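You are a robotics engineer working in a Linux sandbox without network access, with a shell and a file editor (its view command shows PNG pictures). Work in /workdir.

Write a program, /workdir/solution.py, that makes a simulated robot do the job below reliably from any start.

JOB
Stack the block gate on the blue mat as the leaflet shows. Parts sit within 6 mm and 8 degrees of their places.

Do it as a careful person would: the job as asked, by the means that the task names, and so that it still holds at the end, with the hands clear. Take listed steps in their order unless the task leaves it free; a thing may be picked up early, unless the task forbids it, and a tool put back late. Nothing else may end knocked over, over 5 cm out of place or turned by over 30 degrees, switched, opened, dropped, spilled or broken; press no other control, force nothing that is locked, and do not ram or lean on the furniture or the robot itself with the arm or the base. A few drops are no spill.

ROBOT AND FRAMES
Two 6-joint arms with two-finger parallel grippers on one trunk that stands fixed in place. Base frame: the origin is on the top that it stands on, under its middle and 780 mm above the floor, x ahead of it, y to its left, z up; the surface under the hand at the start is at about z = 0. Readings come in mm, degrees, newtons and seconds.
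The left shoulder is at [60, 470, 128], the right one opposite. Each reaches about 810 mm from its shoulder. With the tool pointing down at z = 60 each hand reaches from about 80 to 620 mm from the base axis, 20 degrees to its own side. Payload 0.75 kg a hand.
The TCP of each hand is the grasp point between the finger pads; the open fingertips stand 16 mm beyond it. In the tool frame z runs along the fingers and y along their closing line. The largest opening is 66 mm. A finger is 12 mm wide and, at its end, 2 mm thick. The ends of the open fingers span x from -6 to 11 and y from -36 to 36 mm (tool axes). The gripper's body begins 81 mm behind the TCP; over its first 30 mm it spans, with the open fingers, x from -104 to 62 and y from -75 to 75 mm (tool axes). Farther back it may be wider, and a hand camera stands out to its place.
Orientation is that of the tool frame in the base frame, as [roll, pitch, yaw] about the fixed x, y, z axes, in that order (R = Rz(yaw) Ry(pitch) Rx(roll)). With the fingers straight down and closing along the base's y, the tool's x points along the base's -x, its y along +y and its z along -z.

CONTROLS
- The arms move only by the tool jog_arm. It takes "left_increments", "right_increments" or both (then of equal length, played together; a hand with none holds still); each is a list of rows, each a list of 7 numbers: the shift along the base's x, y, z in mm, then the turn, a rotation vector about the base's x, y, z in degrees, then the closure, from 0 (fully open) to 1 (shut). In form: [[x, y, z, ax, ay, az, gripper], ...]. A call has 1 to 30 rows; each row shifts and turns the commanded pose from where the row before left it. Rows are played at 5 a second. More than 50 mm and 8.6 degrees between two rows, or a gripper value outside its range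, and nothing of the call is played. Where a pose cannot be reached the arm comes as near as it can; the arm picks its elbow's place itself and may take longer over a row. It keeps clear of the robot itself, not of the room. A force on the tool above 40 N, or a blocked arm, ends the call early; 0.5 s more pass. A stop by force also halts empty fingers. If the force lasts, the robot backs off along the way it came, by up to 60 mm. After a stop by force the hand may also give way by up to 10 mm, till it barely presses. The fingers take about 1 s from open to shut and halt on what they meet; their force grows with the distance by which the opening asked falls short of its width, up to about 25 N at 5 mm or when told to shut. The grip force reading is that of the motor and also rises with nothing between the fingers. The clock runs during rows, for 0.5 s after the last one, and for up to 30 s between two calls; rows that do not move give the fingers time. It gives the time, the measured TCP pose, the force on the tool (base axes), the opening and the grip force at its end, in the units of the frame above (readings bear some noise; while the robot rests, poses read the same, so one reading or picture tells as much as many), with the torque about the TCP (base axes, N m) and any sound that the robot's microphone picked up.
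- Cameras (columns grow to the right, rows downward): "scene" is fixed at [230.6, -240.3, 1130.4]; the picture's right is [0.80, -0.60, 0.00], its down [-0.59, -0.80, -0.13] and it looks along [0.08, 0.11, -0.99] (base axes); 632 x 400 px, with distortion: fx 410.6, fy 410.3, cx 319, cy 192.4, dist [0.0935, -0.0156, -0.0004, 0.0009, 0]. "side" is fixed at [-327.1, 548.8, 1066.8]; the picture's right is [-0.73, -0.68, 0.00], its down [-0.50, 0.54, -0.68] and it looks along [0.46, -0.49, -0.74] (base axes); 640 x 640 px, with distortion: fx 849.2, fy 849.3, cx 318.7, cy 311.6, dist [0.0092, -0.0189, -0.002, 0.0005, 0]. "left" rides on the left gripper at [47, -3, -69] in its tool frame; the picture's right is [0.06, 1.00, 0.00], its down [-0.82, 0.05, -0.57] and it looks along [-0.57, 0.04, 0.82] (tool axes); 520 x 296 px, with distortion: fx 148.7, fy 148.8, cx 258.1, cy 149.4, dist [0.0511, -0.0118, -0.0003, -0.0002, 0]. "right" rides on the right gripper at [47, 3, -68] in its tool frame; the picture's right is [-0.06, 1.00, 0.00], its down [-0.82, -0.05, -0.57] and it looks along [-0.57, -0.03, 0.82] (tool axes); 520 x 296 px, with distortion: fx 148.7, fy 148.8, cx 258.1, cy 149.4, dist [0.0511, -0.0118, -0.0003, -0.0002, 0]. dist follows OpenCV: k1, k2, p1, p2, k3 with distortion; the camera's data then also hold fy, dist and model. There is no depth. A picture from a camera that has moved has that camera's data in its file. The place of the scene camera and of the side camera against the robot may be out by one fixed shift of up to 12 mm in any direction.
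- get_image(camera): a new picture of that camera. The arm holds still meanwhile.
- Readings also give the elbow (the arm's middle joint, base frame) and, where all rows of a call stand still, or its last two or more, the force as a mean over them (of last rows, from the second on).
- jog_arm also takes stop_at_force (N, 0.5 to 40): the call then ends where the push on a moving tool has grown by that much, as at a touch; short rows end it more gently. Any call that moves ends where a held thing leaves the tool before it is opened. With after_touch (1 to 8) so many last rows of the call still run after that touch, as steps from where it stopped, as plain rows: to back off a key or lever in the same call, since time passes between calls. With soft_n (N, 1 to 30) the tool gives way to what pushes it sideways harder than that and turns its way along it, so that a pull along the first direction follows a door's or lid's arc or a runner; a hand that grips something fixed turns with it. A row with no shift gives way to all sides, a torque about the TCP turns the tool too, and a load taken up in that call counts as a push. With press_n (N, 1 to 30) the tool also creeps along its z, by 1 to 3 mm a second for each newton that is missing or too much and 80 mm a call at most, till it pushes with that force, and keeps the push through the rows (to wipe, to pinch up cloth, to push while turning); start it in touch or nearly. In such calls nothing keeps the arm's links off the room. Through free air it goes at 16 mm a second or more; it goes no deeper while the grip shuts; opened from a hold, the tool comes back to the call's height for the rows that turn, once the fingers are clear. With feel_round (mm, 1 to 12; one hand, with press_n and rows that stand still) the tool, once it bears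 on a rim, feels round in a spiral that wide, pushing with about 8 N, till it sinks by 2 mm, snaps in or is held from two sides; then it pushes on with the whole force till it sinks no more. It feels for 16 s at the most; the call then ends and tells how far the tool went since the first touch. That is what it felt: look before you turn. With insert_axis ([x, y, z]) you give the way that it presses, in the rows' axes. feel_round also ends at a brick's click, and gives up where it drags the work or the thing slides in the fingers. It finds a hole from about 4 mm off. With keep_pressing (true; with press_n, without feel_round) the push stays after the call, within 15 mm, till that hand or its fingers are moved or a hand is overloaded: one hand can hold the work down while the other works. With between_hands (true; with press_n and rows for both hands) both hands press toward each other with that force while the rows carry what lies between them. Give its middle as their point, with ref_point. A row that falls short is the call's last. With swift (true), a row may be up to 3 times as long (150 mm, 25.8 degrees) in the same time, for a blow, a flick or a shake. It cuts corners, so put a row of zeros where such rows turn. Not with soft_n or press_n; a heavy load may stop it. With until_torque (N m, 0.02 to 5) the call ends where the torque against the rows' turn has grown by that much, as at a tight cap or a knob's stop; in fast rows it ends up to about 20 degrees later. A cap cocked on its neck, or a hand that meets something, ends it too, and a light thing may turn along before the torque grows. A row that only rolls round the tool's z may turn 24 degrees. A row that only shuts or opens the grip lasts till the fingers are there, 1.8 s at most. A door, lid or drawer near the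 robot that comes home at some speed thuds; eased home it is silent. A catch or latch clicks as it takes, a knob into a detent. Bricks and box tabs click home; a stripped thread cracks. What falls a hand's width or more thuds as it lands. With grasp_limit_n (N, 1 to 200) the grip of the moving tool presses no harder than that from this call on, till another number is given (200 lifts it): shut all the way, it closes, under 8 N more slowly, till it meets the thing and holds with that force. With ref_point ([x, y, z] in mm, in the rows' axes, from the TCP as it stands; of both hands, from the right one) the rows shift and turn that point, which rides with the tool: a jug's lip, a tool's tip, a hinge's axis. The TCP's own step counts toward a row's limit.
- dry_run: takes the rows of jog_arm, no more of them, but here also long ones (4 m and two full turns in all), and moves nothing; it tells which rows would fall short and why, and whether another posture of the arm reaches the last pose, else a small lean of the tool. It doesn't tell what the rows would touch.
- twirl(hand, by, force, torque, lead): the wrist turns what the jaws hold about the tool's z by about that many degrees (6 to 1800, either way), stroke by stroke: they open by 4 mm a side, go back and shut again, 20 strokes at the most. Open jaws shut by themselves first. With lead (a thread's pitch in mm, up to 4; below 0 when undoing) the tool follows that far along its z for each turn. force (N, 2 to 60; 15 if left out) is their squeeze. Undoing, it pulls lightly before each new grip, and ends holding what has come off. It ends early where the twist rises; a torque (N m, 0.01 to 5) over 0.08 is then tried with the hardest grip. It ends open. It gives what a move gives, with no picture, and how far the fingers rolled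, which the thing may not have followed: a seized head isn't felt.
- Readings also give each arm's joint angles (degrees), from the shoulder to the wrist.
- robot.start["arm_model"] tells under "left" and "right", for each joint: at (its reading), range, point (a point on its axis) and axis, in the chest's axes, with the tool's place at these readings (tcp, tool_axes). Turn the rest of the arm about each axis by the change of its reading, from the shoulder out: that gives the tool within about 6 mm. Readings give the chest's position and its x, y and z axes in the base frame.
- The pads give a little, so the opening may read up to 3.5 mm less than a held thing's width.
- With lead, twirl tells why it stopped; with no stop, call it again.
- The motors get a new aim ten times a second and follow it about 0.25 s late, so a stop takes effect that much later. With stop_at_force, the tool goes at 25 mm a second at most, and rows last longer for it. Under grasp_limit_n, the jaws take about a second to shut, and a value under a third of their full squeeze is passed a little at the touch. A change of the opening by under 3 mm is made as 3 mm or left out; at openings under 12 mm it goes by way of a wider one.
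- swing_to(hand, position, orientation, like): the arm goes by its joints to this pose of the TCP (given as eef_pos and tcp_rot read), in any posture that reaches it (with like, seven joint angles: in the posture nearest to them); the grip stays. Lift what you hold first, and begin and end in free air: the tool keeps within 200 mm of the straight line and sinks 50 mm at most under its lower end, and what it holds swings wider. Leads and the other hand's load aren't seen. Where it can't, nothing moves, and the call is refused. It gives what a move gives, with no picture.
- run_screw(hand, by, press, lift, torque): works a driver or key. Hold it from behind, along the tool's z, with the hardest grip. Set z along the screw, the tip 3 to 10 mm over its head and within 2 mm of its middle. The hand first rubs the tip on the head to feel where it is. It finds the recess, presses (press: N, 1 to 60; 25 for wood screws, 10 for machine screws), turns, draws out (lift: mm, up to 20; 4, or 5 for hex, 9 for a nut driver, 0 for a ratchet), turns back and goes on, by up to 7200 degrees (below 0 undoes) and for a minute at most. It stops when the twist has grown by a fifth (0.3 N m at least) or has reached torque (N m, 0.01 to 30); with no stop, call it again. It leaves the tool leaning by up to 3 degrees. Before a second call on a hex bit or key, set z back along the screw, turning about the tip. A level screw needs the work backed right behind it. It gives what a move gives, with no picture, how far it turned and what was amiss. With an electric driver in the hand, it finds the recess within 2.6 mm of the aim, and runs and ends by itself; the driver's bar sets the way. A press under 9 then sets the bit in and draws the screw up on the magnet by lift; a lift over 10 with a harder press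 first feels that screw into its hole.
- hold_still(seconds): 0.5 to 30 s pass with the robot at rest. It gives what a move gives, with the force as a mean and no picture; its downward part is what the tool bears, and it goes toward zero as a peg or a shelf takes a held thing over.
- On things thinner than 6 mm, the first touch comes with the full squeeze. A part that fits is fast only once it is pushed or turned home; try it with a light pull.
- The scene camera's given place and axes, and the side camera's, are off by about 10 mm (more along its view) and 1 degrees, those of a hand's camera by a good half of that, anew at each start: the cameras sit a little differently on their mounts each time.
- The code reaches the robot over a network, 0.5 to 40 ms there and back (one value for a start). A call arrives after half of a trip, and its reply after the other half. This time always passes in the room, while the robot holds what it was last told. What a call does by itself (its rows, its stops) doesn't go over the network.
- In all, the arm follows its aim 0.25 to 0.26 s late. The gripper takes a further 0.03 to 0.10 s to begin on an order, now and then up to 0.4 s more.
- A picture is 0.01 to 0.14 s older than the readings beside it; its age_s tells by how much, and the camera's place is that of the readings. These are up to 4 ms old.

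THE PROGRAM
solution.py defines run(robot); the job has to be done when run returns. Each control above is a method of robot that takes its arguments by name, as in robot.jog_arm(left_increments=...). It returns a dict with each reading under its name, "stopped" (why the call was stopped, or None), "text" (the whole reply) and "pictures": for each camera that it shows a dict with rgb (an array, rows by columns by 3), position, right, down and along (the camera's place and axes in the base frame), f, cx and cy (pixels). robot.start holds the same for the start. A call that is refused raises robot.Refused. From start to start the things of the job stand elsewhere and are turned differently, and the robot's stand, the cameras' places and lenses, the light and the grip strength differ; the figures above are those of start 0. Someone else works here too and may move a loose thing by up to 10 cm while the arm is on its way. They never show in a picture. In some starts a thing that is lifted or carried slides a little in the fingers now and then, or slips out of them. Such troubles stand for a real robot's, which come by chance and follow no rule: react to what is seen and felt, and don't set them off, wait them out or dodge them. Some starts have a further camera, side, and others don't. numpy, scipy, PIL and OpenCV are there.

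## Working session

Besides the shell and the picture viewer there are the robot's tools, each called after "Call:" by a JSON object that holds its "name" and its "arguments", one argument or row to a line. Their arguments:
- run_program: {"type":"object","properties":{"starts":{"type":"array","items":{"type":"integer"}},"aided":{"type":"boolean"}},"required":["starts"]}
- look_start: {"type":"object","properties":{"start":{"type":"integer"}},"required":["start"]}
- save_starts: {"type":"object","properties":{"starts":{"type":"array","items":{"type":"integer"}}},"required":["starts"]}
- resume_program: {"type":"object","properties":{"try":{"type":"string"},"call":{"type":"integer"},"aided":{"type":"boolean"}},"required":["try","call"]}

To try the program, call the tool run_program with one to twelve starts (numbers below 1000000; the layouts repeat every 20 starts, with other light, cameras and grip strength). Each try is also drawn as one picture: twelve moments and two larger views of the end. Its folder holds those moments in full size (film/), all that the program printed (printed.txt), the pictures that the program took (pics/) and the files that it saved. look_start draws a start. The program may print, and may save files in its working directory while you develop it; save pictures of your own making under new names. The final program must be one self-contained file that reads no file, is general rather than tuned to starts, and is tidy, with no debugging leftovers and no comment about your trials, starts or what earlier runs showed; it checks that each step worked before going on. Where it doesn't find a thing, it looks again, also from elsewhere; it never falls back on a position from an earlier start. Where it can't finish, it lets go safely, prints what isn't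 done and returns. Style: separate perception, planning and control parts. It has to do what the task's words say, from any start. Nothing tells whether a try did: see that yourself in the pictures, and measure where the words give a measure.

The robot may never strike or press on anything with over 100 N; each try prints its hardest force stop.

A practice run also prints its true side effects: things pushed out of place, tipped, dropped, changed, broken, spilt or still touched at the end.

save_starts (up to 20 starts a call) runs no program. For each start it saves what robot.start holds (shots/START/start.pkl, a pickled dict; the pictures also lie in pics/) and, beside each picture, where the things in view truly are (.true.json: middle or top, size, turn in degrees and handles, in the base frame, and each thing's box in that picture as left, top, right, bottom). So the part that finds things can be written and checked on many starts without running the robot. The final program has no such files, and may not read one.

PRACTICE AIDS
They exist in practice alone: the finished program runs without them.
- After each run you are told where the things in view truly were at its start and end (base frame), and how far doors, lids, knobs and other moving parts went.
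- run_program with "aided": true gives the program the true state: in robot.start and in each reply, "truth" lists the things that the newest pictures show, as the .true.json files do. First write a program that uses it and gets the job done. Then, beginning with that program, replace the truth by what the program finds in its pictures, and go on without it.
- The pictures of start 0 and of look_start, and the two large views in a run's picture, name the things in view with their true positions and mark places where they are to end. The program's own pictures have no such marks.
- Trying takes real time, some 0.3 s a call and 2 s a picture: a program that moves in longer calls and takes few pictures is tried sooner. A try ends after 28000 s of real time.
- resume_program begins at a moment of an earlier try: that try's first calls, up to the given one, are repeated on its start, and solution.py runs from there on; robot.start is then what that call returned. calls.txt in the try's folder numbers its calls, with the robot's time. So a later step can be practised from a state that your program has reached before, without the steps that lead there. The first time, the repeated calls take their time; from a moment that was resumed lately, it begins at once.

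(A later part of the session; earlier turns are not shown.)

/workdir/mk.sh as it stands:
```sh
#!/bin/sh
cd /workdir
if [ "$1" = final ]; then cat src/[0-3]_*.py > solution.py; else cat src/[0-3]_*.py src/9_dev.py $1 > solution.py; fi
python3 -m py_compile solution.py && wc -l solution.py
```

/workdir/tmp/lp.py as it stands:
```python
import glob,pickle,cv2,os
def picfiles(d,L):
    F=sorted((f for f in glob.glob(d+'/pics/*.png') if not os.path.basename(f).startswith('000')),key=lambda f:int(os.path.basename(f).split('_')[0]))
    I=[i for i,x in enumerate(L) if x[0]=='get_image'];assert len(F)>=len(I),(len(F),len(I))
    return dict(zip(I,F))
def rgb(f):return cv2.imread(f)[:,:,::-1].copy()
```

```bash
cd /workdir; cat src/3_control.py src/9_dev.py
```

```text
# =================================================================== control

class Setback(Exception):
    """A step went otherwise than planned; the builder looks again and replans."""


class Arm:
    """Drives one arm by its joints, and commands past their friction."""

    def __init__(self, robot, side):
        self.robot, self.side = robot, side
        self.chain = Chain(robot.start, side)
        self.mount = make_pose((47, 0, -69))    # until the fingers have shown better
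        self.closure = 0.0
        self.aim = None                         # the commanded pose, where it is known
        self.direction = np.zeros(6)            # each joint's last way, from -1 to 1
        self.trim = np.zeros((2, 6))            # the learnt part of the lag, by direction
        self._read(robot.start)

    def pose(self):
        return self.chain.actual(self.joints)

    def is_gripping(self):
        return self.closure > 0.9 and 24 < self.opening < 34

    def picture(self):
        return self.robot.get_image(camera=self.side)["pictures"][self.side]

    def move(self, *goals, pace=36.0, learn=True):
        """Take the hand through the goals in straight lines, at pace mm a row."""
        start, joints, legs = self.joints, self.joints, []
        for goal in goals:
            way = twist_between(self.chain.actual(joints), goal)
            if goal is goals[-1] or length(way[:3]) > 2:
                legs.append([self._row(step) for step in self._line(joints, goal, pace)])
                joints = legs[-1][-1][0]
        self._play([[row for _, parts in leg for row in parts] for leg in legs] + [[self._still()]])
        moved = (np.abs(self.direction) == 1) & (np.abs(joints - start) > 0.08 * DEG)
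        if length(self.pose()[:3, 3] - self.chain.actual(joints)[:3, 3]) > 20:
            self.aim = None
            raise Setback("the hand did not get where it was sent")
        if learn:
            miss = np.clip(joints - self.joints, -0.6 * DEG, 0.6 * DEG)
            self.trim[(self.direction > 0).astype(int), np.arange(6)] += 0.15 * miss * moved

    def set_opening(self, opening):
        """Open or shut the fingers, and wait until they have stopped."""
        self.closure = float(1 - opening / FULL)
        for _ in range(3):
            self._play([[self._still()]])
            if self.opening > opening - 3 if opening else self.opening < 34:
                return

    def take_over(self, rise):
        """Lift the hand and restate its command, which is unknown at first and after a stop."""
        inward = (self.chain.shoulder - self.pose()[:3, 3])[:2] * 0.001 * max(0, rise - 45)
        steps = 1 + int(rise / 20)
        self._read(self.robot.jog_arm(**{self.side + "_increments": [
            [*(inward / steps).tolist(), float(rise / steps), 0, 0, 0, self.closure]] * steps}))
        aim = self.chain.nominal(self.joints + self._lag(self.joints, np.zeros(6)))[0]
        angles = Rotation.from_matrix(aim[:3, :3]).as_euler("xyz", degrees=True)
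        reply = self.robot.swing_to(hand=self.side, position=aim[:3, 3].tolist(),
                                    orientation=angles.tolist(), like=self.reading)
        self._read(reply)
        self.aim, self.direction = aim, np.zeros(6)

    def _line(self, joints, goal, pace):
        """Joint readings along a straight line that starts and ends gently."""
        start = self.chain.actual(joints)
        way = twist_between(start, goal)
        far = length(way[3:]) > 20 * DEG or length(way[:3]) > 120
        end = self.chain.posture(goal) if far else self.chain.solve(goal, joints)
        rows = max(length(way[:3]) / pace, length(way[3:]) / (6.5 * DEG),
                   np.abs(end - joints).max() / (9 * DEG))
        count = int(np.ceil(rows + min(1.5, 2 * rows)))
        index = np.arange(max(count, 1))
        speeds = np.minimum(1, np.minimum(0.45 + 0.55 * index, 0.3 + 0.4 * index[::-1]))
        for share in np.cumsum(speeds)[:-1] / speeds.sum():
            between = joints + share * (end - joints)
            axes = self.chain.actual(between)[:3, :3] if far else nudged(start, share * way)[:3, :3]
            yield self.chain.solve(make_pose(start[:3, 3] + share * way[:3], axes), between)
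        yield end

    def _lag(self, joints, direction):
        """How far the command must lead each joint that last moved this way."""
        lever = length(self.chain.nominal(joints)[0][:2, 3] - self.chain.shoulder[:2])
        back = np.array([-0.15, min(-0.4, 0.14 - 0.0043 * lever), -0.82, -0.05, -0.22, -0.11])
        forth = np.array([0.12, 0.18 - 0.001 * lever, -0.05, 0.1, 0.13, 0.09])
        back, forth = np.array([back, forth]) * DEG + self.trim
        return back + (forth - back) * (direction + 1) / 2

    def _row(self, joints):
        """The rows that take the command on to these joint readings."""
        self.direction = np.clip(self.direction + (joints - self.planned) / (0.04 * DEG), -1, 1)
        aim = self.chain.nominal(joints + self._lag(joints, self.direction))[0]
        step = twist_between(self.aim, aim) / np.repeat([1, DEG], 3)
        parts = 1 + int(max(length(step[:3]) / 49, length(step[3:]) / 8.4))
        self.aim, self.planned = aim, joints
        return joints, [[*(step / parts).tolist(), self.closure]] * parts

    def _still(self):
        return [0, 0, 0, 0, 0, 0, self.closure]

    def _play(self, legs):
        """Send the legs in as few calls as possible, breaking between legs if need be."""
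        calls = [[]]
        for leg in legs:
            if len(calls[-1]) + len(leg) > 30:
                calls.append([])
            calls[-1] += leg
        for rows in calls:
            for first in range(0, len(rows), 30):
                reply = self.robot.jog_arm(**{self.side + "_increments": rows[first:first + 30]})
                self._read(reply)
                if reply["stopped"]:
                    self.aim = None
                    raise Setback(reply["stopped"])

    def _read(self, reply):
        """Take the joints from a reply, refined by its finer reading of the tool."""
        self.reading = list(reply[self.side + "_joint angles"])
        joints = np.array(self.reading)[Chain.MOVING] * DEG
        axes = Rotation.from_euler("xyz", reply[self.side + "_tcp_rot"], degrees=True).as_matrix()
        tool, jacobian = self.chain.nominal(joints)
        weight = np.repeat([1 / 0.15, 1 / (0.05 * DEG)], 3)
        miss = weight * twist_between(tool, make_pose(reply[self.side + "_eef_pos"], axes))
        rows = jacobian * weight[:, None]
        self.joints = self.planned = joints + np.linalg.solve(
            rows.T @ rows + np.eye(6) / (0.04 * DEG) ** 2, rows.T @ miss)
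        self.opening = reply[self.side + "_grip_width"]


class Builder:
    """Carries out the plan, and checks each step with the cameras."""

    # Spots of the mat that each hand looks at first, and then where else to look.
    SURVEY = {"left": ((210, 310), (330, 290), (340, 200), (220, 200), (290, 100), (300, 10)),
              "right": ((300, -10), (430, -120), (420, -240), (560, -270), (440, -380),
                        (280, -400), (280, -260))}
    SEARCH = lattice(np.arange(160, 700, 125.0), np.arange(-540, 460, 140.0))
    MOST_MOVES = 50

    def __init__(self, robot):
        self.robot = robot
        self.arms = [Arm(robot, side) for side in ("left", "right")]
        self.scene = Scene(self.arms)
        self.gate = None
        self.failed_grips = []

    def build(self):
        """Fill the slots in order until the gate has passed an inspection, or nothing helps."""
        self.survey()
        inspected = searched = False
        for _ in range(self.MOST_MOVES):
            try:
                self.recover()
                if self.gate.lacks_blocks() and not searched:
                    self.search()
                    searched = True
                empty = self.gate.empty_slots()
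                if not empty:
                    if inspected:
                        return
                    self.inspect()
                    inspected = True
                    continue
                move = plan_for_slot(self.scene, self.gate, empty[0], self.failed_grips)
                if not move:
                    if inspected:
                        return
                    self.inspect()
                    inspected, searched = True, False
                    continue
                inspected = False
                searched = searched and self.gate.lacks_blocks()
                self.pick(move)
                self.place(move.arm, move.goal, move.slot)
            except Setback as setback:
                print("Trying again:", setback)

    def survey(self):
        """Look over the mat with each hand, which also shows how its camera sits."""
        for arm in self.arms:
            arm.take_over(max(20, 230 - arm.pose()[2, 3]))
            arm.move(self.rest_pose(arm))
        for arm in self.arms:
            shots = []
            for spot in self.SURVEY[arm.side]:
                viewpoint = plan_viewpoint(self.scene, [arm], np.array(spot, float))
                if viewpoint:
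                    arm.move(viewpoint[1])
                    shots.append((arm.picture(), arm.joints))
            picture, joints = shots[-1]
            axes = nearest_rotation([picture[key] for key in ("right", "down", "along")]).T
            given = np.linalg.inv(arm.chain.nominal(joints)[0]) @ make_pose(picture["position"], axes)
            arm.mount = find_mount([picture for picture, _ in shots], given, arm.opening)
            for picture, joints in shots:
                self.scene.take_in(View(picture, arm, joints, arm.opening))
            if arm is not self.arms[-1]:
                arm.move(self.rest_pose(arm))
        self.gate = Gate(self.scene)

    def look(self, arm):
        self.check_hold(arm)
        self.scene.take_in(View(arm.picture(), arm, arm.joints, arm.opening))
        self.gate.follow_anchor()

    def look_at(self, spot, arms, distance=175):
        viewpoint = plan_viewpoint(self.scene, arms, spot, distance)
        if viewpoint:
            self.travel(*viewpoint, FULL)
            self.look(viewpoint[0])

    def search(self):
        """Look for missing blocks, outwards from where one was last missed."""
        centre = (SITE if self.scene.last_loss is None else self.scene.last_loss)[:2]
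        ring = [centre + 90 * np.array([np.cos(angle), np.sin(angle)])
                for angle in np.arange(0, 360, 90) * DEG]
        for spot in [centre, *ring, *sorted(self.SEARCH, key=lambda spot: length(spot - centre))]:
            if not self.gate.lacks_blocks():
                return
            self.look_at(spot, self.arms)

    def inspect(self):
        """Look at the gate's face with each hand."""
        for arm in self.arms:
            point = transform(self.gate.frame, np.array([-55, 45 * np.sign(arm.chain.shoulder[1]), 235]))
            hand = hand_pose(point, yaw_of(self.gate.frame) + arm.chain.bearing(point) / 3, 25 * DEG)
            if strain(arm, hand) < np.inf:
                self.travel(arm, hand, FULL)
                self.look(arm)

    def rest_pose(self, arm):
        point = np.array([280, 340 * np.sign(arm.chain.shoulder[1]), 215])
        return hand_pose(point, arm.chain.bearing(point), 0)

    def park(self, arm):
        rest = self.rest_pose(arm)
        if length(arm.pose()[:3, 3] - rest[:3, 3]) > 30:
            arm.move(*plan_route(self.scene, arm, rest, arm.opening))

    def travel(self, arm, goal, opening=None):
        """Go to the goal over everything, with the other arm out of the way."""
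        for other in self.arms:
            if other is not arm:
                self.park(other)
        route = plan_route(self.scene, arm, goal, max(opening or 0, arm.opening))
        if opening and opening > arm.opening + 2 and route[0][2, 3] > arm.pose()[2, 3] + 10:
            arm.move(route.pop(0))
        if opening:
            arm.closure = float(1 - opening / FULL)
        arm.move(*route)

    def pick(self, move):
        """Look at the block twice on the way down, grasp it and lift it."""
        arm, block = move.arm, move.block
        self.travel(arm, raised(block.pose @ move.grip, HOVER), move.opening)
        for rise in (36, 0):
            self.look(arm)
            grip = block.pose @ move.grip
            if not block.in_sight or block not in self.scene.blocks:
                self.failed_grips.append(grip)
                if block in self.scene.blocks:
                    self.scene.note_loss(block)
                raise Setback("the block is not where it was")
            if risk(self.scene, arm, grip, move.opening, block) > move.risk + 25:
                raise Setback("something is in the way of the grip")
            aside = grip[:3, 3] - arm.pose()[:3, 3]
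            if length(aside[:2]) > 3:
                arm.move(raised(grip, -aside[2]), pace=20)
            arm.move(raised(grip, rise), pace=20)
        if length(arm.pose()[:3, 3] - grip[:3, 3]) > 2.5:
            arm.move(grip)
        hand = arm.pose()
        arm.set_opening(0)
        if not arm.is_gripping():
            self.failed_grips.append(grip)
            self.scene.note_loss(block)
            arm.set_opening(move.opening)
            raise Setback("the fingers did not close on the block")
        if move.slot:
            self.gate.begin(move.slot)
        self.scene.note_grasp(arm, block, squeezed(np.linalg.inv(hand) @ grip @ move.in_hand), move.half)
        arm.move(raised(hand, 40), pace=20)
        self.look(arm)

    def place(self, arm, goal, slot=None):
        """Bring the held block in from the camera's side, lower it by sight and let go."""
        block = self.scene.held_by(arm)

        def target(shift):
            pose = self.gate.pose(slot) if slot else goal
            return shifted(pose @ np.linalg.inv(block.pose), shift)

        def check():
            self.look(arm)
            hand = target(0)
            if slot and (self.gate.in_the_way(slot) or self.gate.empty_slots()[0] is not slot):
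                raise Setback("the gate has changed")
            if strain(arm, hand) + risk(self.scene, arm, hand, NARROW, block) == np.inf:
                raise Setback("the block cannot be set down as it is held")

        up = np.array([0, 0, 1.0])
        back = target(0)[:3, 0] * (1, 1, 0)
        back *= (90 if slot else 0) / length(back)
        ease = self.gate.frame[:3, 1] * 4 * slot.outward if slot else 0 * up
        rise = passing_rise(self.scene, moving_points(self.scene, arm, 30), target(back), target(ease))
        self.travel(arm, target(back + (rise + 10) * up))
        check()
        if slot:
            arm.move(target(ease + rise * up), pace=25)
            check()
            if length((target(ease)[:3, 3] - arm.pose()[:3, 3])[:2]) > 2:
                arm.move(target(ease + rise * up))
        arm.move(target(ease + 8 * up), pace=15)
        check()
        for allowed in (1.0, 1.2, 1.4, 1.8, 2.4, np.inf):
            self.touch_down(arm, target(0))
            miss = twist_between(arm.pose() @ block.pose, target(0) @ block.pose)
            if max(length(miss[:2]), abs(miss[5]) / DEG) < allowed:
                break
        self.release(arm, target(0)[:3] @ block.pose[:, 3])

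    def touch_down(self, arm, hand):
        """Line up just above the pose, and sink until the held block rests."""
        for gap in (5, 4):
            arm.move(raised(hand, gap))
            if length((arm.pose() - hand)[:2, 3]) < 1.2:
                break
        self.check_hold(arm)
        arm.move(raised(hand, -1), learn=False)
        gap = (arm.pose() - hand)[2, 3]
        if gap > 1:
            arm.move(raised(hand, -1 - gap), learn=False)

    def release(self, arm, expected):
        """Open the fingers, back off upwards and see where the block has come to rest."""
        self.check_hold(arm)
        block, hand = self.scene.held_by(arm), arm.pose()
        roomy = risk(self.scene, arm, hand, WIDE, block) < 15
        pose = hand @ block.pose
        self.scene.note_release(block, level_pose((*pose[:2, 3], expected[2].round()), yaw_of(pose)))
        arm.set_opening(WIDE if roomy else NARROW)
        arm.move(raised(hand, 45), pace=15)
        self.look(arm)

    def check_hold(self, arm):
        if self.scene.held_by(arm) and not arm.is_gripping():
            raise Setback("the block has slipped out of the fingers")

    def recover(self):
        """Bring both arms back to a known command, with empty hands."""
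        for arm in self.arms:
            block = self.scene.held_by(arm)
            lost = block and not arm.is_gripping()
            if lost:
                self.scene.note_loss(block)
            if arm.aim is None:
                arm.take_over(45)
            if lost:
                arm.set_opening(WIDE)
                self.look(arm)
            elif block:
                self.look(arm)
                goal = plan_put_down(self.scene, self.gate, arm, block)
                if goal is not None:
                    self.place(arm, goal)
                else:
                    self.let_go(arm)

    def let_go(self, arm):
        """Lower the held block straight down until it touches, and leave it there."""
        block = self.scene.held_by(arm)
        corners = transform(arm.pose() @ block.pose, box_points(block.half))
        floor = max(floor_under(corner, self.scene.resting()) for corner in corners)
        arm.move(raised(arm.pose(), floor + 1 - corners[:, 2].min()), pace=12, learn=False)
        self.scene.note_loss(block)
        arm.set_opening(NARROW)
        arm.move(raised(arm.pose(), 60), pace=15)

    def finish(self):
        """Leave the hands empty and clear of the gate, and say what is not done."""
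        for step in (self.recover, self.recover, *(partial(self.park, arm) for arm in self.arms)):
            try:
                step()
            except (Setback, self.robot.Refused) as trouble:
                print("While clearing the hands:", trouble)
        empty = self.gate.empty_slots() if self.gate else None
        if empty is None:
            print("Not done: the mat could not be surveyed.")
        elif empty:
            print("Not done:", ", ".join(f"the {slot.colour} block {slot.place[1]:.0f} mm along the row "
                                         f"and {slot.place[2]:.0f} mm up" for slot in empty))
        else:
            print("The gate is stacked.")


def squeezed(pose):
    """A block's pose in the tool frame once the fingers have centred and squared it."""
    axis = pose[:3, np.abs(pose[1, :3]).argmax()]
    turn = np.cross(axis * np.sign(axis[1]), (0, 1, 0))
    return nudged(pose, np.concatenate([(0, -pose[1, 3], 0), turn]))


def run(robot):
    builder = Builder(robot)
    try:
        builder.build()
    except (Setback, robot.Refused) as trouble:
        print("Stopped:", trouble)
    builder.finish()


# ---------------------------------------------------------------- development log
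import pickle as _pickle, time as _time, traceback as _tb
_LOG = []; _EV = []; _run = run; _B = []
class _Rec:
    def __init__(s, robot):
        s.r = robot; s.start = robot.start; s.Refused = robot.Refused
        _LOG.append(('start', {}, {k: v for k, v in robot.start.items() if k != 'pictures'}))
    def __getattr__(s, n):
        f = getattr(s.r, n)
        def g(**k):
            try: r = f(**k)
            except s.Refused as e:
                _LOG.append((n, k, {'refused': str(e)})); raise
            d = {a: b for a, b in r.items() if a != 'text' or r.get('stopped')}
            if r.get('pictures'): d['pictures'] = {c: {a: b for a, b in p.items() if a != 'rgb'} for c, p in r['pictures'].items()}
            for p in (r.get('pictures') or {}).values(): _PIC[id(p['rgb'])] = len(_LOG)
            _LOG.append((n, k, d)); return r
        return g
def _wrap(cls, name, after):
    f = getattr(cls, name)
    def g(self, *a, **k):
        r = f(self, *a, **k); _EV.append((len(_LOG), name, after(self, *a, **k))); return r
    setattr(cls, name, g)
_wrap(Scene, 'take_in', lambda s, v: dict(side=v.arm.side, hand=v.arm.chain.actual(v.joints), blocks=[(b.colour, b.half, b.pose.copy(), bool(b.holder), b.in_sight, b.hue) for b in s.blocks]))
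_wrap(Arm, 'move', lambda s, *g, **k: dict(side=s.side, goal=g[-1], hand=s.pose(), q=s.joints, aim=s.aim, dir=s.direction.copy(), trim=s.trim.copy(), k=k))
_wrap(Scene, 'note_release', lambda s, b, p: dict(pose=p, colour=b.colour))
_wrap(Scene, 'note_loss', lambda s, b: dict(at=s.last_loss, colour=b.colour, held=bool(b.holder)))
_wrap(Builder, 'pick', lambda s, m: dict(side=m.arm.side, cost=m.cost, risk=m.risk, opening=m.opening, slot=m.slot and m.slot.place, grip=m.grip, frame=s.gate.frame))
_TR = []
def _pre(cls, name, before):
    f = getattr(cls, name)
    def g(self, *a, **k):
        _TR.append((name, len(_LOG), before(self, *a, **k))); return f(self, *a, **k)
    setattr(cls, name, g)
_PIC = {}
_vi = View.__init__
def _view_init(s, picture, arm, joints, opening):
    _vi(s, picture, arm, joints, opening); s._rec = (_PIC[id(picture['rgb'])], arm.side, joints.copy(), opening)
View.__init__ = _view_init
_pre(Scene, 'take_in', lambda s, v: v._rec)
_pre(Scene, 'note_grasp', lambda s, arm, b, p, h: (arm.side, b.tint, p.copy(), h))
_pre(Scene, 'note_release', lambda s, b, p: (b.holder.side, b.holder.joints.copy(), p[2, 3]))
_pre(Scene, 'note_loss', lambda s, b: b.holder and b.holder.side)
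def run(robot):
    try: _run(_Rec(robot))
    except Exception: print(_tb.format_exc()[-900:])
    finally: _pickle.dump((_LOG, _EV, _TR), open('log.pkl', 'wb'))
```

```bash
cd /workdir; cat tmp/fake.py; cat tmp/x_pick.py; cat tmp/ev.py; cat tmp/dist.py
```

```text
import sys,pickle,time,os
sys.path.insert(0,'/workdir/tmp')
exec(compile(''.join(open('/workdir/src/'+f).read() for f in('0_base.py','1_perception.py','2_planning.py','3_control.py')),'/workdir/tmp/all.py','exec'))
open('/workdir/tmp/all.py','w').write(''.join(open('/workdir/src/'+f).read() for f in('0_base.py','1_perception.py','2_planning.py','3_control.py')))
from truth import truth
np.set_printoptions(suppress=True,linewidth=200,precision=1)
COL=dict(green=(20,130,30),purple=(150,30,105),blue=(16,16,75),red=(200,22,15),orange=(235,80,25),peg=(220,190,30))
class B:pass
class Fake:
    class Refused(Exception):pass
    def __init__(s,seed,slip=0,move=0,slide=0):
        s.rng=np.random.default_rng(seed);st=pickle.load(open(f'/workdir/shots/{seed%20}/start.pkl','rb'));s.st=st;s.t=0;s.n=0;s.pics=0;s.slip=slip;s.mv=move;s.slide=slide;s.notes=[]
        s.b=[]
        for t in truth(seed%20):
            b=B();n=t['name'];b.colour=[c for c in COL if c in n][0];b.half=UPRIGHT if b.colour in('blue','peg') else LYING if 'long' in n else CUBE
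            b.pose=level_pose(t['centre'],t['yaw']*DEG+(np.pi/2 if b.half==LYING else 0));b.by=None;s.b.append(b)
        s.anchor=min((b for b in s.b if b.colour=='green'),key=lambda b:abs(b.pose[1,3])).pose.copy()
        s.a={}
        for side in('left','right'):
            a=B();a.c=Chain(st,side);a.c.errors=s.rng.normal(size=24)*Chain.SPREAD*.6;a.c.errors[-6:]=0;a.q=np.array(st[side+'_joint angles'])[Chain.MOVING]*DEG;a.qc=a.q.copy();a.aim=a.c.nominal(a.q)[0];a.w=66.;a.g=0
            p=st['pictures'][side];a.p=p;a.m0=np.linalg.inv(a.aim)@make_pose(p['position'],nearest_rotation([p['right'],p['down'],p['along']]).T);a.m=nudged(a.m0,s.rng.normal(size=6)*[4,4,5,.006,.006,.006])
            a.n=Chain(st,side);a.n.limits[0,2]=.1;a.k=s.rng.uniform(.8,1.2,6);s.a[side]=a
        s.start=dict(st,**s.reply())
    def reply(s,stopped=None):
        r=dict(stopped=stopped,t=s.t)
        for k,a in s.a.items():
            T=a.c.nominal(a.q)[0];r[k+'_eef_pos']=T[:3,3].round(1).tolist();r[k+'_tcp_rot']=Rotation.from_matrix(T[:3,:3]).as_euler('xyz',degrees=True).round(1).tolist()
            r[k+'_joint angles']=np.insert(a.q/DEG,2,0).round(1).tolist();r[k+'_grip_width']=a.w
        return r
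    def world(s,b):return b.by.c.actual(b.by.q)@b.pose if b.by else b.pose
    def rest(s,*but):return [Block('green',b.half,b.pose) for b in s.b if not b.by and b not in but]
    def step(s,a):
        a.qc=a.n.solve(a.aim,a.qc);lev=length(a.aim[:2,3]-a.c.shoulder[:2])
        lo=np.array([-.15,-(.9+.007*(lev-340)).clip(.4),-1,-.17,-.2,-.15])*a.k*DEG;hi=np.array([.15,-.2,-.15,.17,.2,.15])*a.k[::-1]*DEG
        qc=np.round(a.qc/(.088*DEG))*.088*DEG;a.q=np.clip(a.q,qc-hi,qc-lo)
    def drop(s,b,far):
        T=s.world(b);b.by=None
        for _ in range(99):
            h=LYING if b.colour=='blue' else b.half;p=T[:3,3]+s.rng.normal(size=3)*far;p[2]=h[2];far+=1
            P=level_pose(p,s.rng.uniform(0,3.14))
            if clearance(transform(P,box_points(h)),s.rest(b))>1:break
        b.pose,b.half=P,h
    def jog_arm(s,**k):
        s.n+=1;(key,rows),=k.items();a=s.a[key.split('_')[0]];assert 1<=len(rows)<=30;s.t+=.5
        for r in rows:
            assert all(type(x) in(int,float) for x in r),r
            r=np.array(r,float);assert length(r[:3])<=50 and length(r[3:6])<=8.6 and 0<=r[6]<=1,r
            a.aim=nudged(a.aim,np.r_[r[:3],r[3:6]*DEG]);s.step(a);s.t+=.2;H=a.c.actual(a.q);held=next((b for b in s.b if b.by is a),None)
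            w=66*(1-r[6])
            if held and w>31:
                T=s.world(held);held.by=None;ax=np.abs(T[2,:3]).argmax();half=UPRIGHT if held.half[ax]==30 else LYING if 30 in held.half else CUBE
                y=T[:3,np.argmax(held.half)] if half==LYING else T[:3,(ax+1)%3]
                fl=floor_under(T[:3,3],[x for x in s.rest(held) if x.top<T[2,3]]);gap=T[2,3]-half[2]-fl
                if abs(gap+1)>3 or abs(T[2,ax])<.995:s.notes.append('release gap %.1f tilt %.0f'%(gap,np.arccos(abs(T[2,ax]))/DEG))
                held.half=half;held.pose=level_pose((*T[:2,3],fl+half[2]),np.arctan2(y[1],y[0])-np.pi/2);held=None
            elif not held and w<30<a.w:
                for b in s.b:
                    L=np.linalg.inv(H)@b.pose
                    if not b.by and (np.abs((PINCH-L[:3,3])@L[:3,:3])<np.array(b.half)).all():
                        if abs(L[1,3])>3:s.notes.append('grip off %.1f'%L[1,3])
                        b.pose=squeezed(L);b.by=a;held=b;break
            a.w=29. if held else w
            if held and s.world(held)[2,3]>50:
                if s.rng.random()<s.slide:held.pose=shifted(held.pose,(s.rng.normal()*2,0,3));s.notes.append('slide')
                if s.rng.random()<s.slip:s.notes.append('slip '+held.colour);s.drop(held,20);a.w=0;return s.reply('the thing left the tool')
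            o=B();o.mount=a.m;c=clearance(transform(H,hand_points(o,max(a.w,30))),[x for x in s.rest() if length(x.middle-H[:3,3])<200])
            if c<-1.5:s.notes.append('HAND HIT %.1f at %s'%(c,H[:3,3]))
            if held:
                c=clearance(transform(s.world(held),box_points(held.half)),[x for x in s.rest() if length(x.middle-H[:3,3])<120])
                if c<-3:s.notes.append('BLOCK HIT %.1f at %s'%(c,H[:3,3]))
            if s.mv and s.pics>14 and not held and H[2,3]<125:
                for b in s.b:
                    if b.colour not in('peg','orange') and length(b.pose[:2,3]-H[:2,3])<15 and abs(b.pose[1,3])>125 and s.mv and s.rng.random()<.3:
                        h=b.half;s.drop(b,45);b.half=h;b.pose[2,3]=h[2];s.mv-=1;s.notes.append('moved '+b.colour)
        return s.reply()
    def swing_to(s,hand,position,orientation,like):
        a=s.a[hand];a.aim=make_pose(position,Rotation.from_euler('xyz',orientation,degrees=True).as_matrix());s.step(a);s.t+=1;s.n+=1;return s.reply()
    def get_image(s,camera):
        s.pics+=1;s.n+=1;a=s.a[camera];H=a.c.actual(a.q);C=H@a.m;L=Lens(a.p);im=np.empty((888,1560,3),np.uint8);im[:]=(65,135,200)
        def poly(X,c,cam=C):
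            X=np.vstack([np.linspace(X[i],X[(i+1)%len(X)],4) for i in range(len(X))])
            if ((X-cam[:3,3])@cam[:3,2]).min()>8:cv2.fillPoly(im,[((L.project(cam,X)*3+1)*16).round().clip(-1e5,1e5).astype(np.int32)],c,shift=4)
        def box(b):
            T=s.world(b);e=(C[:3,3]-T[:3,3])@T[:3,:3];h=np.array(b.half)-.45
            for ax in range(3):
                if abs(e[ax])>h[ax]:
                    X=np.roll(np.array([[1,-1,-1],[1,1,-1],[1,1,1],[1,-1,1.]])*[np.sign(e[ax]),1,1],ax,1)*h;n=T[:3,ax]*np.sign(e[ax])
                    poly(transform(T,X),tuple((np.array(COL[b.colour])*(.58+.42*n[2]+.12*n[0])).tolist()))
        key=lambda b:(s.world(b)[2,3]-b.half[2])*100-length(s.world(b)[:3,3]-C[:3,3])
        for b in sorted([b for b in s.b if not b.by],key=key):box(b)
        for rim in finger_edges(a.w,range(0,52,7),range(0,80,7)):
            u=L.project(a.m,rim);sd=np.sign(u[0,0]-260)*np.array([1000,0]);u=np.vstack([u,u[-1]+(0,300),u[-1]+sd+(0,300),u[0]+sd]);cv2.fillPoly(im,[((u*3+1)*16).astype(np.int32)],(14,14,16),shift=4)
        for b in s.b:
            if b.by is a:box(b)
        im=cv2.resize(im,(520,296),interpolation=cv2.INTER_AREA);im=cv2.GaussianBlur((im/255.).astype(np.float32)**2.2,(0,0),.6)**(1/2.2)*255
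        G=a.c.nominal(a.q)[0]@a.m0;s.last=(im+s.rng.normal(size=im.shape)*1.5).clip(0,255).astype(np.uint8)
        return dict(pictures={camera:dict(a.p,rgb=s.last,position=G[:3,3].tolist(),right=G[:3,0].tolist(),down=G[:3,1].tolist(),along=G[:3,2].tolist())})
    def score(s):
        g=min((b for b in s.b if b.colour=='green'),key=lambda b:length(b.pose[:3,3]-s.anchor[:3,3]));F=level_pose(g.pose[:3,3]*(1,1,0),wrapped(yaw_of(g.pose),np.pi/2))
        return np.array([min(length(b.pose[:3,3]-transform(F,np.array([0,o,z]))) for b in s.b if b.colour==c) for c,h,z,os_ in LEAFLET for o in os_])
if __name__=='__main__':
    exec(os.environ.get('X',''))
    kw=eval('dict(%s)'%sys.argv[1])
    for seed in map(int,sys.argv[2:]):
        f=Fake(seed,**kw);t=time.time();run(f);print(seed,'sim %.0f'%f.t,'calls',f.n,'pics',f.pics,'wall %.0f'%(time.time()-t),f.score(),f.notes[:12],flush=True)
_p=Builder.pick
def pick(s,m):
    print("pick",m.arm.side,m.block.colour,m.block.middle,"->",m.goal[:3,3],m.slot and m.slot.place,"cost %.0f"%m.cost,m.opening,'t %.0f'%s.robot.t,flush=True)
    _p(s,m)
Builder.pick=pick
import sys,pickle,numpy as np
np.set_printoptions(suppress=True,linewidth=200,precision=1)
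d=sys.argv[1];L,E=pickle.load(open(d+"/log.pkl","rb"))[:2]
names=sys.argv[2].split(',') if len(sys.argv)>2 else ['pick','note_release','note_loss']
for n,name,e in E:
    if name not in names:continue
    t=next((L[i][2]['t'] for i in range(n-1,-1,-1) if 't' in L[i][2]),0)
    if name=='pick':print(n,'t%.0f'%t,'pick',e['side'],'cost %.0f risk %.0f'%(e['cost'],e['risk']),e['opening'],e['slot'],'frame',e['frame'][:2,3])
    elif name=='note_release':print(n,'t%.0f'%t,'  release',e['colour'],e['pose'][:3,3])
    elif name=='note_loss':print(n,'t%.0f'%t,'  LOSS',e['colour'],e['at'],e['held'])
for i,(c,k,r) in enumerate(L):
    if r.get('stopped') or r.get('refused'):print(i,c,'STOP',r.get('stopped'),r.get('refused'))
# real disturbances in aided logs: slides in hand, blocks moved while untouched
import sys,pickle,numpy as np
exec(open('src/0_base.py').read())
np.set_printoptions(suppress=True,linewidth=200,precision=1)
for d in sys.argv[1:]:
    L=pickle.load(open(d+'/log.pkl','rb'))[0];out=[];prev={};pt=None;W=[]
    for i,(c,k,r) in enumerate(L):
        if 'left_eef_pos' not in r or 'truth' not in r:continue
        T=[t for t in r['truth'] if 'size' in t and 'block' in t['name'] and 'tilt' in t];H={s:make_pose(r[s+'_eef_pos'],Rotation.from_euler('xyz',r[s+'_tcp_rot'],degrees=True).as_matrix()) for s in('left','right')}
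        for s in H:
            if 24<r[s+'_grip_width']<34 and T:
                t=min(T,key=lambda t:length(t['centre']-H[s][:3,3]));p=(t['centre']-H[s][:3,3])@H[s][:3,:3];W.append(r[s+'_grip_width'])
                if s in prev and 3.5<length(p-prev[s]) and length(p)<45:out.append('%d slide%s tilt%s'%(i,p-prev[s],t['tilt']))
                if t['tilt']>4 and length(p)<45:out.append('%d tilt%s'%(i,t['tilt']))
                if length(p)<45:prev[s]=p
            else:prev.pop(s,0)
        if pt and len(pt)==len(T):
            for a,b in zip(pt,T):
                m=length(np.subtract(a['centre'],b['centre']))
                if a['name']==b['name'] and m>2 and min(length(b['centre']-h[:3,3]) for h in H.values())>40:out.append('%d moved %s %s->%s'%(i,a['name'],a['centre'],b['centre']))
        pt=T
    print(d,'w %.1f-%.1f'%(min(W),max(W)),out[:8])
```

```bash
cd /workdir; cat tmp/rp.py; cat tmp/ed.py; ls runs; cat runs/008_start9/printed.txt
```

```text
import sys,pickle,time,os
sys.path.insert(0,'/workdir/tmp')
SRC=''.join(open('/workdir/src/'+f).read() for f in('0_base.py','1_perception.py','2_planning.py'))
open('/workdir/tmp/all2.py','w').write(SRC);exec(compile(SRC,'/workdir/tmp/all2.py','exec'))
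import lp
np.set_printoptions(suppress=True,linewidth=200,precision=1)
class A:
    def __init__(s,st,side):s.chain=Chain(st,side);s.side=side;s.joints=None
    def pose(s):return s.chain.actual(s.joints)
def draw(scene,v,k=1.5):
    im=cv2.resize(v.rgb.astype(np.uint8)[:,:,::-1],None,fx=k,fy=k,interpolation=cv2.INTER_CUBIC)
    if scene.blocks:
        S=Sighting(scene,v,np.zeros(len(scene.covariance)))
        for u,st in zip(S.pixels[S.visible],S.stark[S.visible]):cv2.circle(im,tuple(((u+.5)*k*16-8).astype(int).tolist()),12,(0,255,255) if st else (255,255,255),-1,cv2.LINE_AA,4)
        for b in scene.blocks:
            V=S.verdict(b);sh=V.share
            if sh>0:
                u=v.lens.project(S.camera,S.poses[scene.blocks.index(b),:3,3]);cv2.putText(im,'%d/%d/%d/%d'%(sh*10,V.fill*100,V.match*100,V.snug*100),tuple((u*k+(14,-10)).astype(int).tolist()),0,.42,(255,255,255),1,cv2.LINE_AA)
    return im
def tr(L,i):
    while 'truth' not in L[i][2] and i>0:i-=1
    return [t for t in L[i][2].get('truth',[]) if 'block' in t['name'] and 'size' in t]
def replay(d,show=(),verbose=True,hook=None):
    L,E,T=pickle.load(open(d+'/log.pkl','rb'));PF=lp.picfiles(d,L);st=L[0][2]
    arms={k:A(st,k) for k in('left','right')};sc=Scene(list(arms.values()));ims=[];rel=[];ev=[]
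    pic=lambda i,side:dict(L[i][2]['pictures'][side],rgb=lp.rgb(PF[i]))
    V=[x for x in T if x[0]=='take_in']
    for a in arms.values():
        own=[x for x in V if x[2][1]==a.side];own=[x[2] for x in own if x[1]==own[0][1]]
        if not own:continue
        P=[pic(x[0],a.side) for x in own];p=P[-1]
        given=np.linalg.inv(a.chain.nominal(own[-1][2])[0])@make_pose(p['position'],nearest_rotation([p['right'],p['down'],p['along']]).T)
        a.mount=find_mount(P,given,own[-1][3])
    anchor=lambda:min((b for b in sc.resting() if b.colour=='green' and b.foot<1),key=lambda b:length(b.middle-(300,12,15)))
    R=[k for k,x in enumerate(T) if x[0]=='take_in' and x[2][1]=='right'];R=[k for k in R if T[k][1]==T[R[0]][1]]
    if '007_' in d:
        T=[x for k,x in enumerate(T) if not R[0]<=k<=R[-1]];T0=pickle.load(open(d+'/log.pkl','rb'))[2];p=T0[:R[0]];T=p+[T0[k] for k in R[::-1]]+T[len(p):]
    for op,n,x in T:
        if op=='take_in':
            i,side,q,w=x;a=arms[side];a.joints=q;v=View(pic(i,side),a,q,w);n0=list(sc.blocks);sc.take_in(v)
            for b in n0:
                if b not in sc.blocks:ev.append('%d:-%s%s'%(i,b.colour[0],b.middle.round().astype(int).tolist()))
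            for b in sc.blocks:
                if b not in n0 and n>i+1 and False or b not in n0 and i>38:ev.append('%d:+%s%s'%(i,b.colour[0],b.middle.round().astype(int).tolist()))
            if i in show:ims.append(draw(sc,v));cv2.putText(ims[-1],str(i),(5,20),0,.6,(0,0,255),2)
            if hook:hook(i,sc,v,L)
        elif op=='note_grasp':
            side,tint,p,h=x;a=arms[side];w=(a.pose()@p)[:3,3];c=[b for b in sc.resting() if b.tint==tint and length(b.middle[:2]-w[:2])<60]
            if not c:ev.append('%d:NOGRASP'%n);c=[Block(tint,h,p)];sc.add(c[0],Scene.FOUND)
            sc.note_grasp(a,min(c,key=lambda b:length(b.middle[:2]-w[:2])),p,h)
        elif op=='note_release':
            side,q,z=x;a=arms[side];a.joints=q;b=sc.held_by(a);P=a.pose()@b.pose;TT=tr(L,n-1)
            if TT:
                t=min(TT,key=lambda t:length(t['centre']-P[:3,3]));an=anchor();ta=[u for u in TT if u['name']=='green block' and length(np.array(u['centre'])-(300,12,15))<50]
                if ta and an is not b:
                    e=(P[:3,3]-an.middle)-(np.array(t['centre'])-ta[0]['centre']);ey=wrapped(yaw_of(P)-yaw_of(an.pose)-(t['yaw']-ta[0]['yaw'])*DEG,np.pi/2)/DEG
                    rel.append((side=='right',z,*e,ey))
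            sc.note_release(b,level_pose((*P[:2,3],z),yaw_of(P)))
        elif op=='note_loss' and x:
            if sc.held_by(arms[x]):sc.note_loss(sc.held_by(arms[x]))
    rel=np.array(rel)
    if verbose:
        print(d,' '.join(ev).replace(', ',','))
        for k in(0,1):
            r=rel[rel[:,0]==k] if len(rel) else []
            if len(r):print('  ','LR'[k],'dx',r[:,2],'dy',r[:,3],'dz',r[:,4],'yaw',r[:,5].round())
    return sc,ims,rel
if __name__=='__main__':
    exec(os.environ.get('X',''))
    show=eval(os.environ.get('S','()'));R=[]
    for d in sys.argv[1:]:
        sc,ims,rel=replay(d,show,not os.environ.get('Q'));R+=list(rel)
    if R:R=np.array(R);print('rms',np.sqrt((R[:,2:]**2).mean(0)).round(2).tolist(),'max',np.abs(R[:,2:]).max(0))
    if ims:
        ims+=[ims[0]*0]*(len(ims)%2);cv2.imwrite('/workdir/tmp/a.png',np.vstack([np.hstack(ims[i:i+2]) for i in range(0,len(ims),2)]))
class Ed:
    def __init__(s,f): s.f='/workdir/'+f; s.s=open(s.f).read()
    def rep(s,a,b):
        assert s.s.count(a)==1,(s.s.count(a),a)
        s.s=s.s.replace(a,b); return s
    def between(s,a,z,b):
        assert s.s.count(a)==1,(s.s.count(a),a)
        i=s.s.index(a);j=s.s.index(z,i); s.s=s.s[:i]+b+s.s[j:]; return s
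    def save(s): open(s.f,'w').write(s.s)
002_start9
003_start0
004_start1
004_start11
004_start12
004_start15
004_start3
004_start6
005_start17
005_start2
005_start8
007_start0
007_start1
007_start12
007_start6
008_start10
008_start2
008_start3
008_start4
008_start5
008_start7
008_start8
008_start9
The gate is stacked.
```

```bash
cd /workdir; export OMP_NUM_THREADS=1 OPENBLAS_NUM_THREADS=1; ./mk.sh; (python3 tmp/fake.py "slip=.004,move=2,slide=.01" 1 2 3 4 5 6 7 8 9 10 11 12 > tmp/o1 2>&1 &) ; sleep 1; echo started
```

```text
1603 solution.py
started
```

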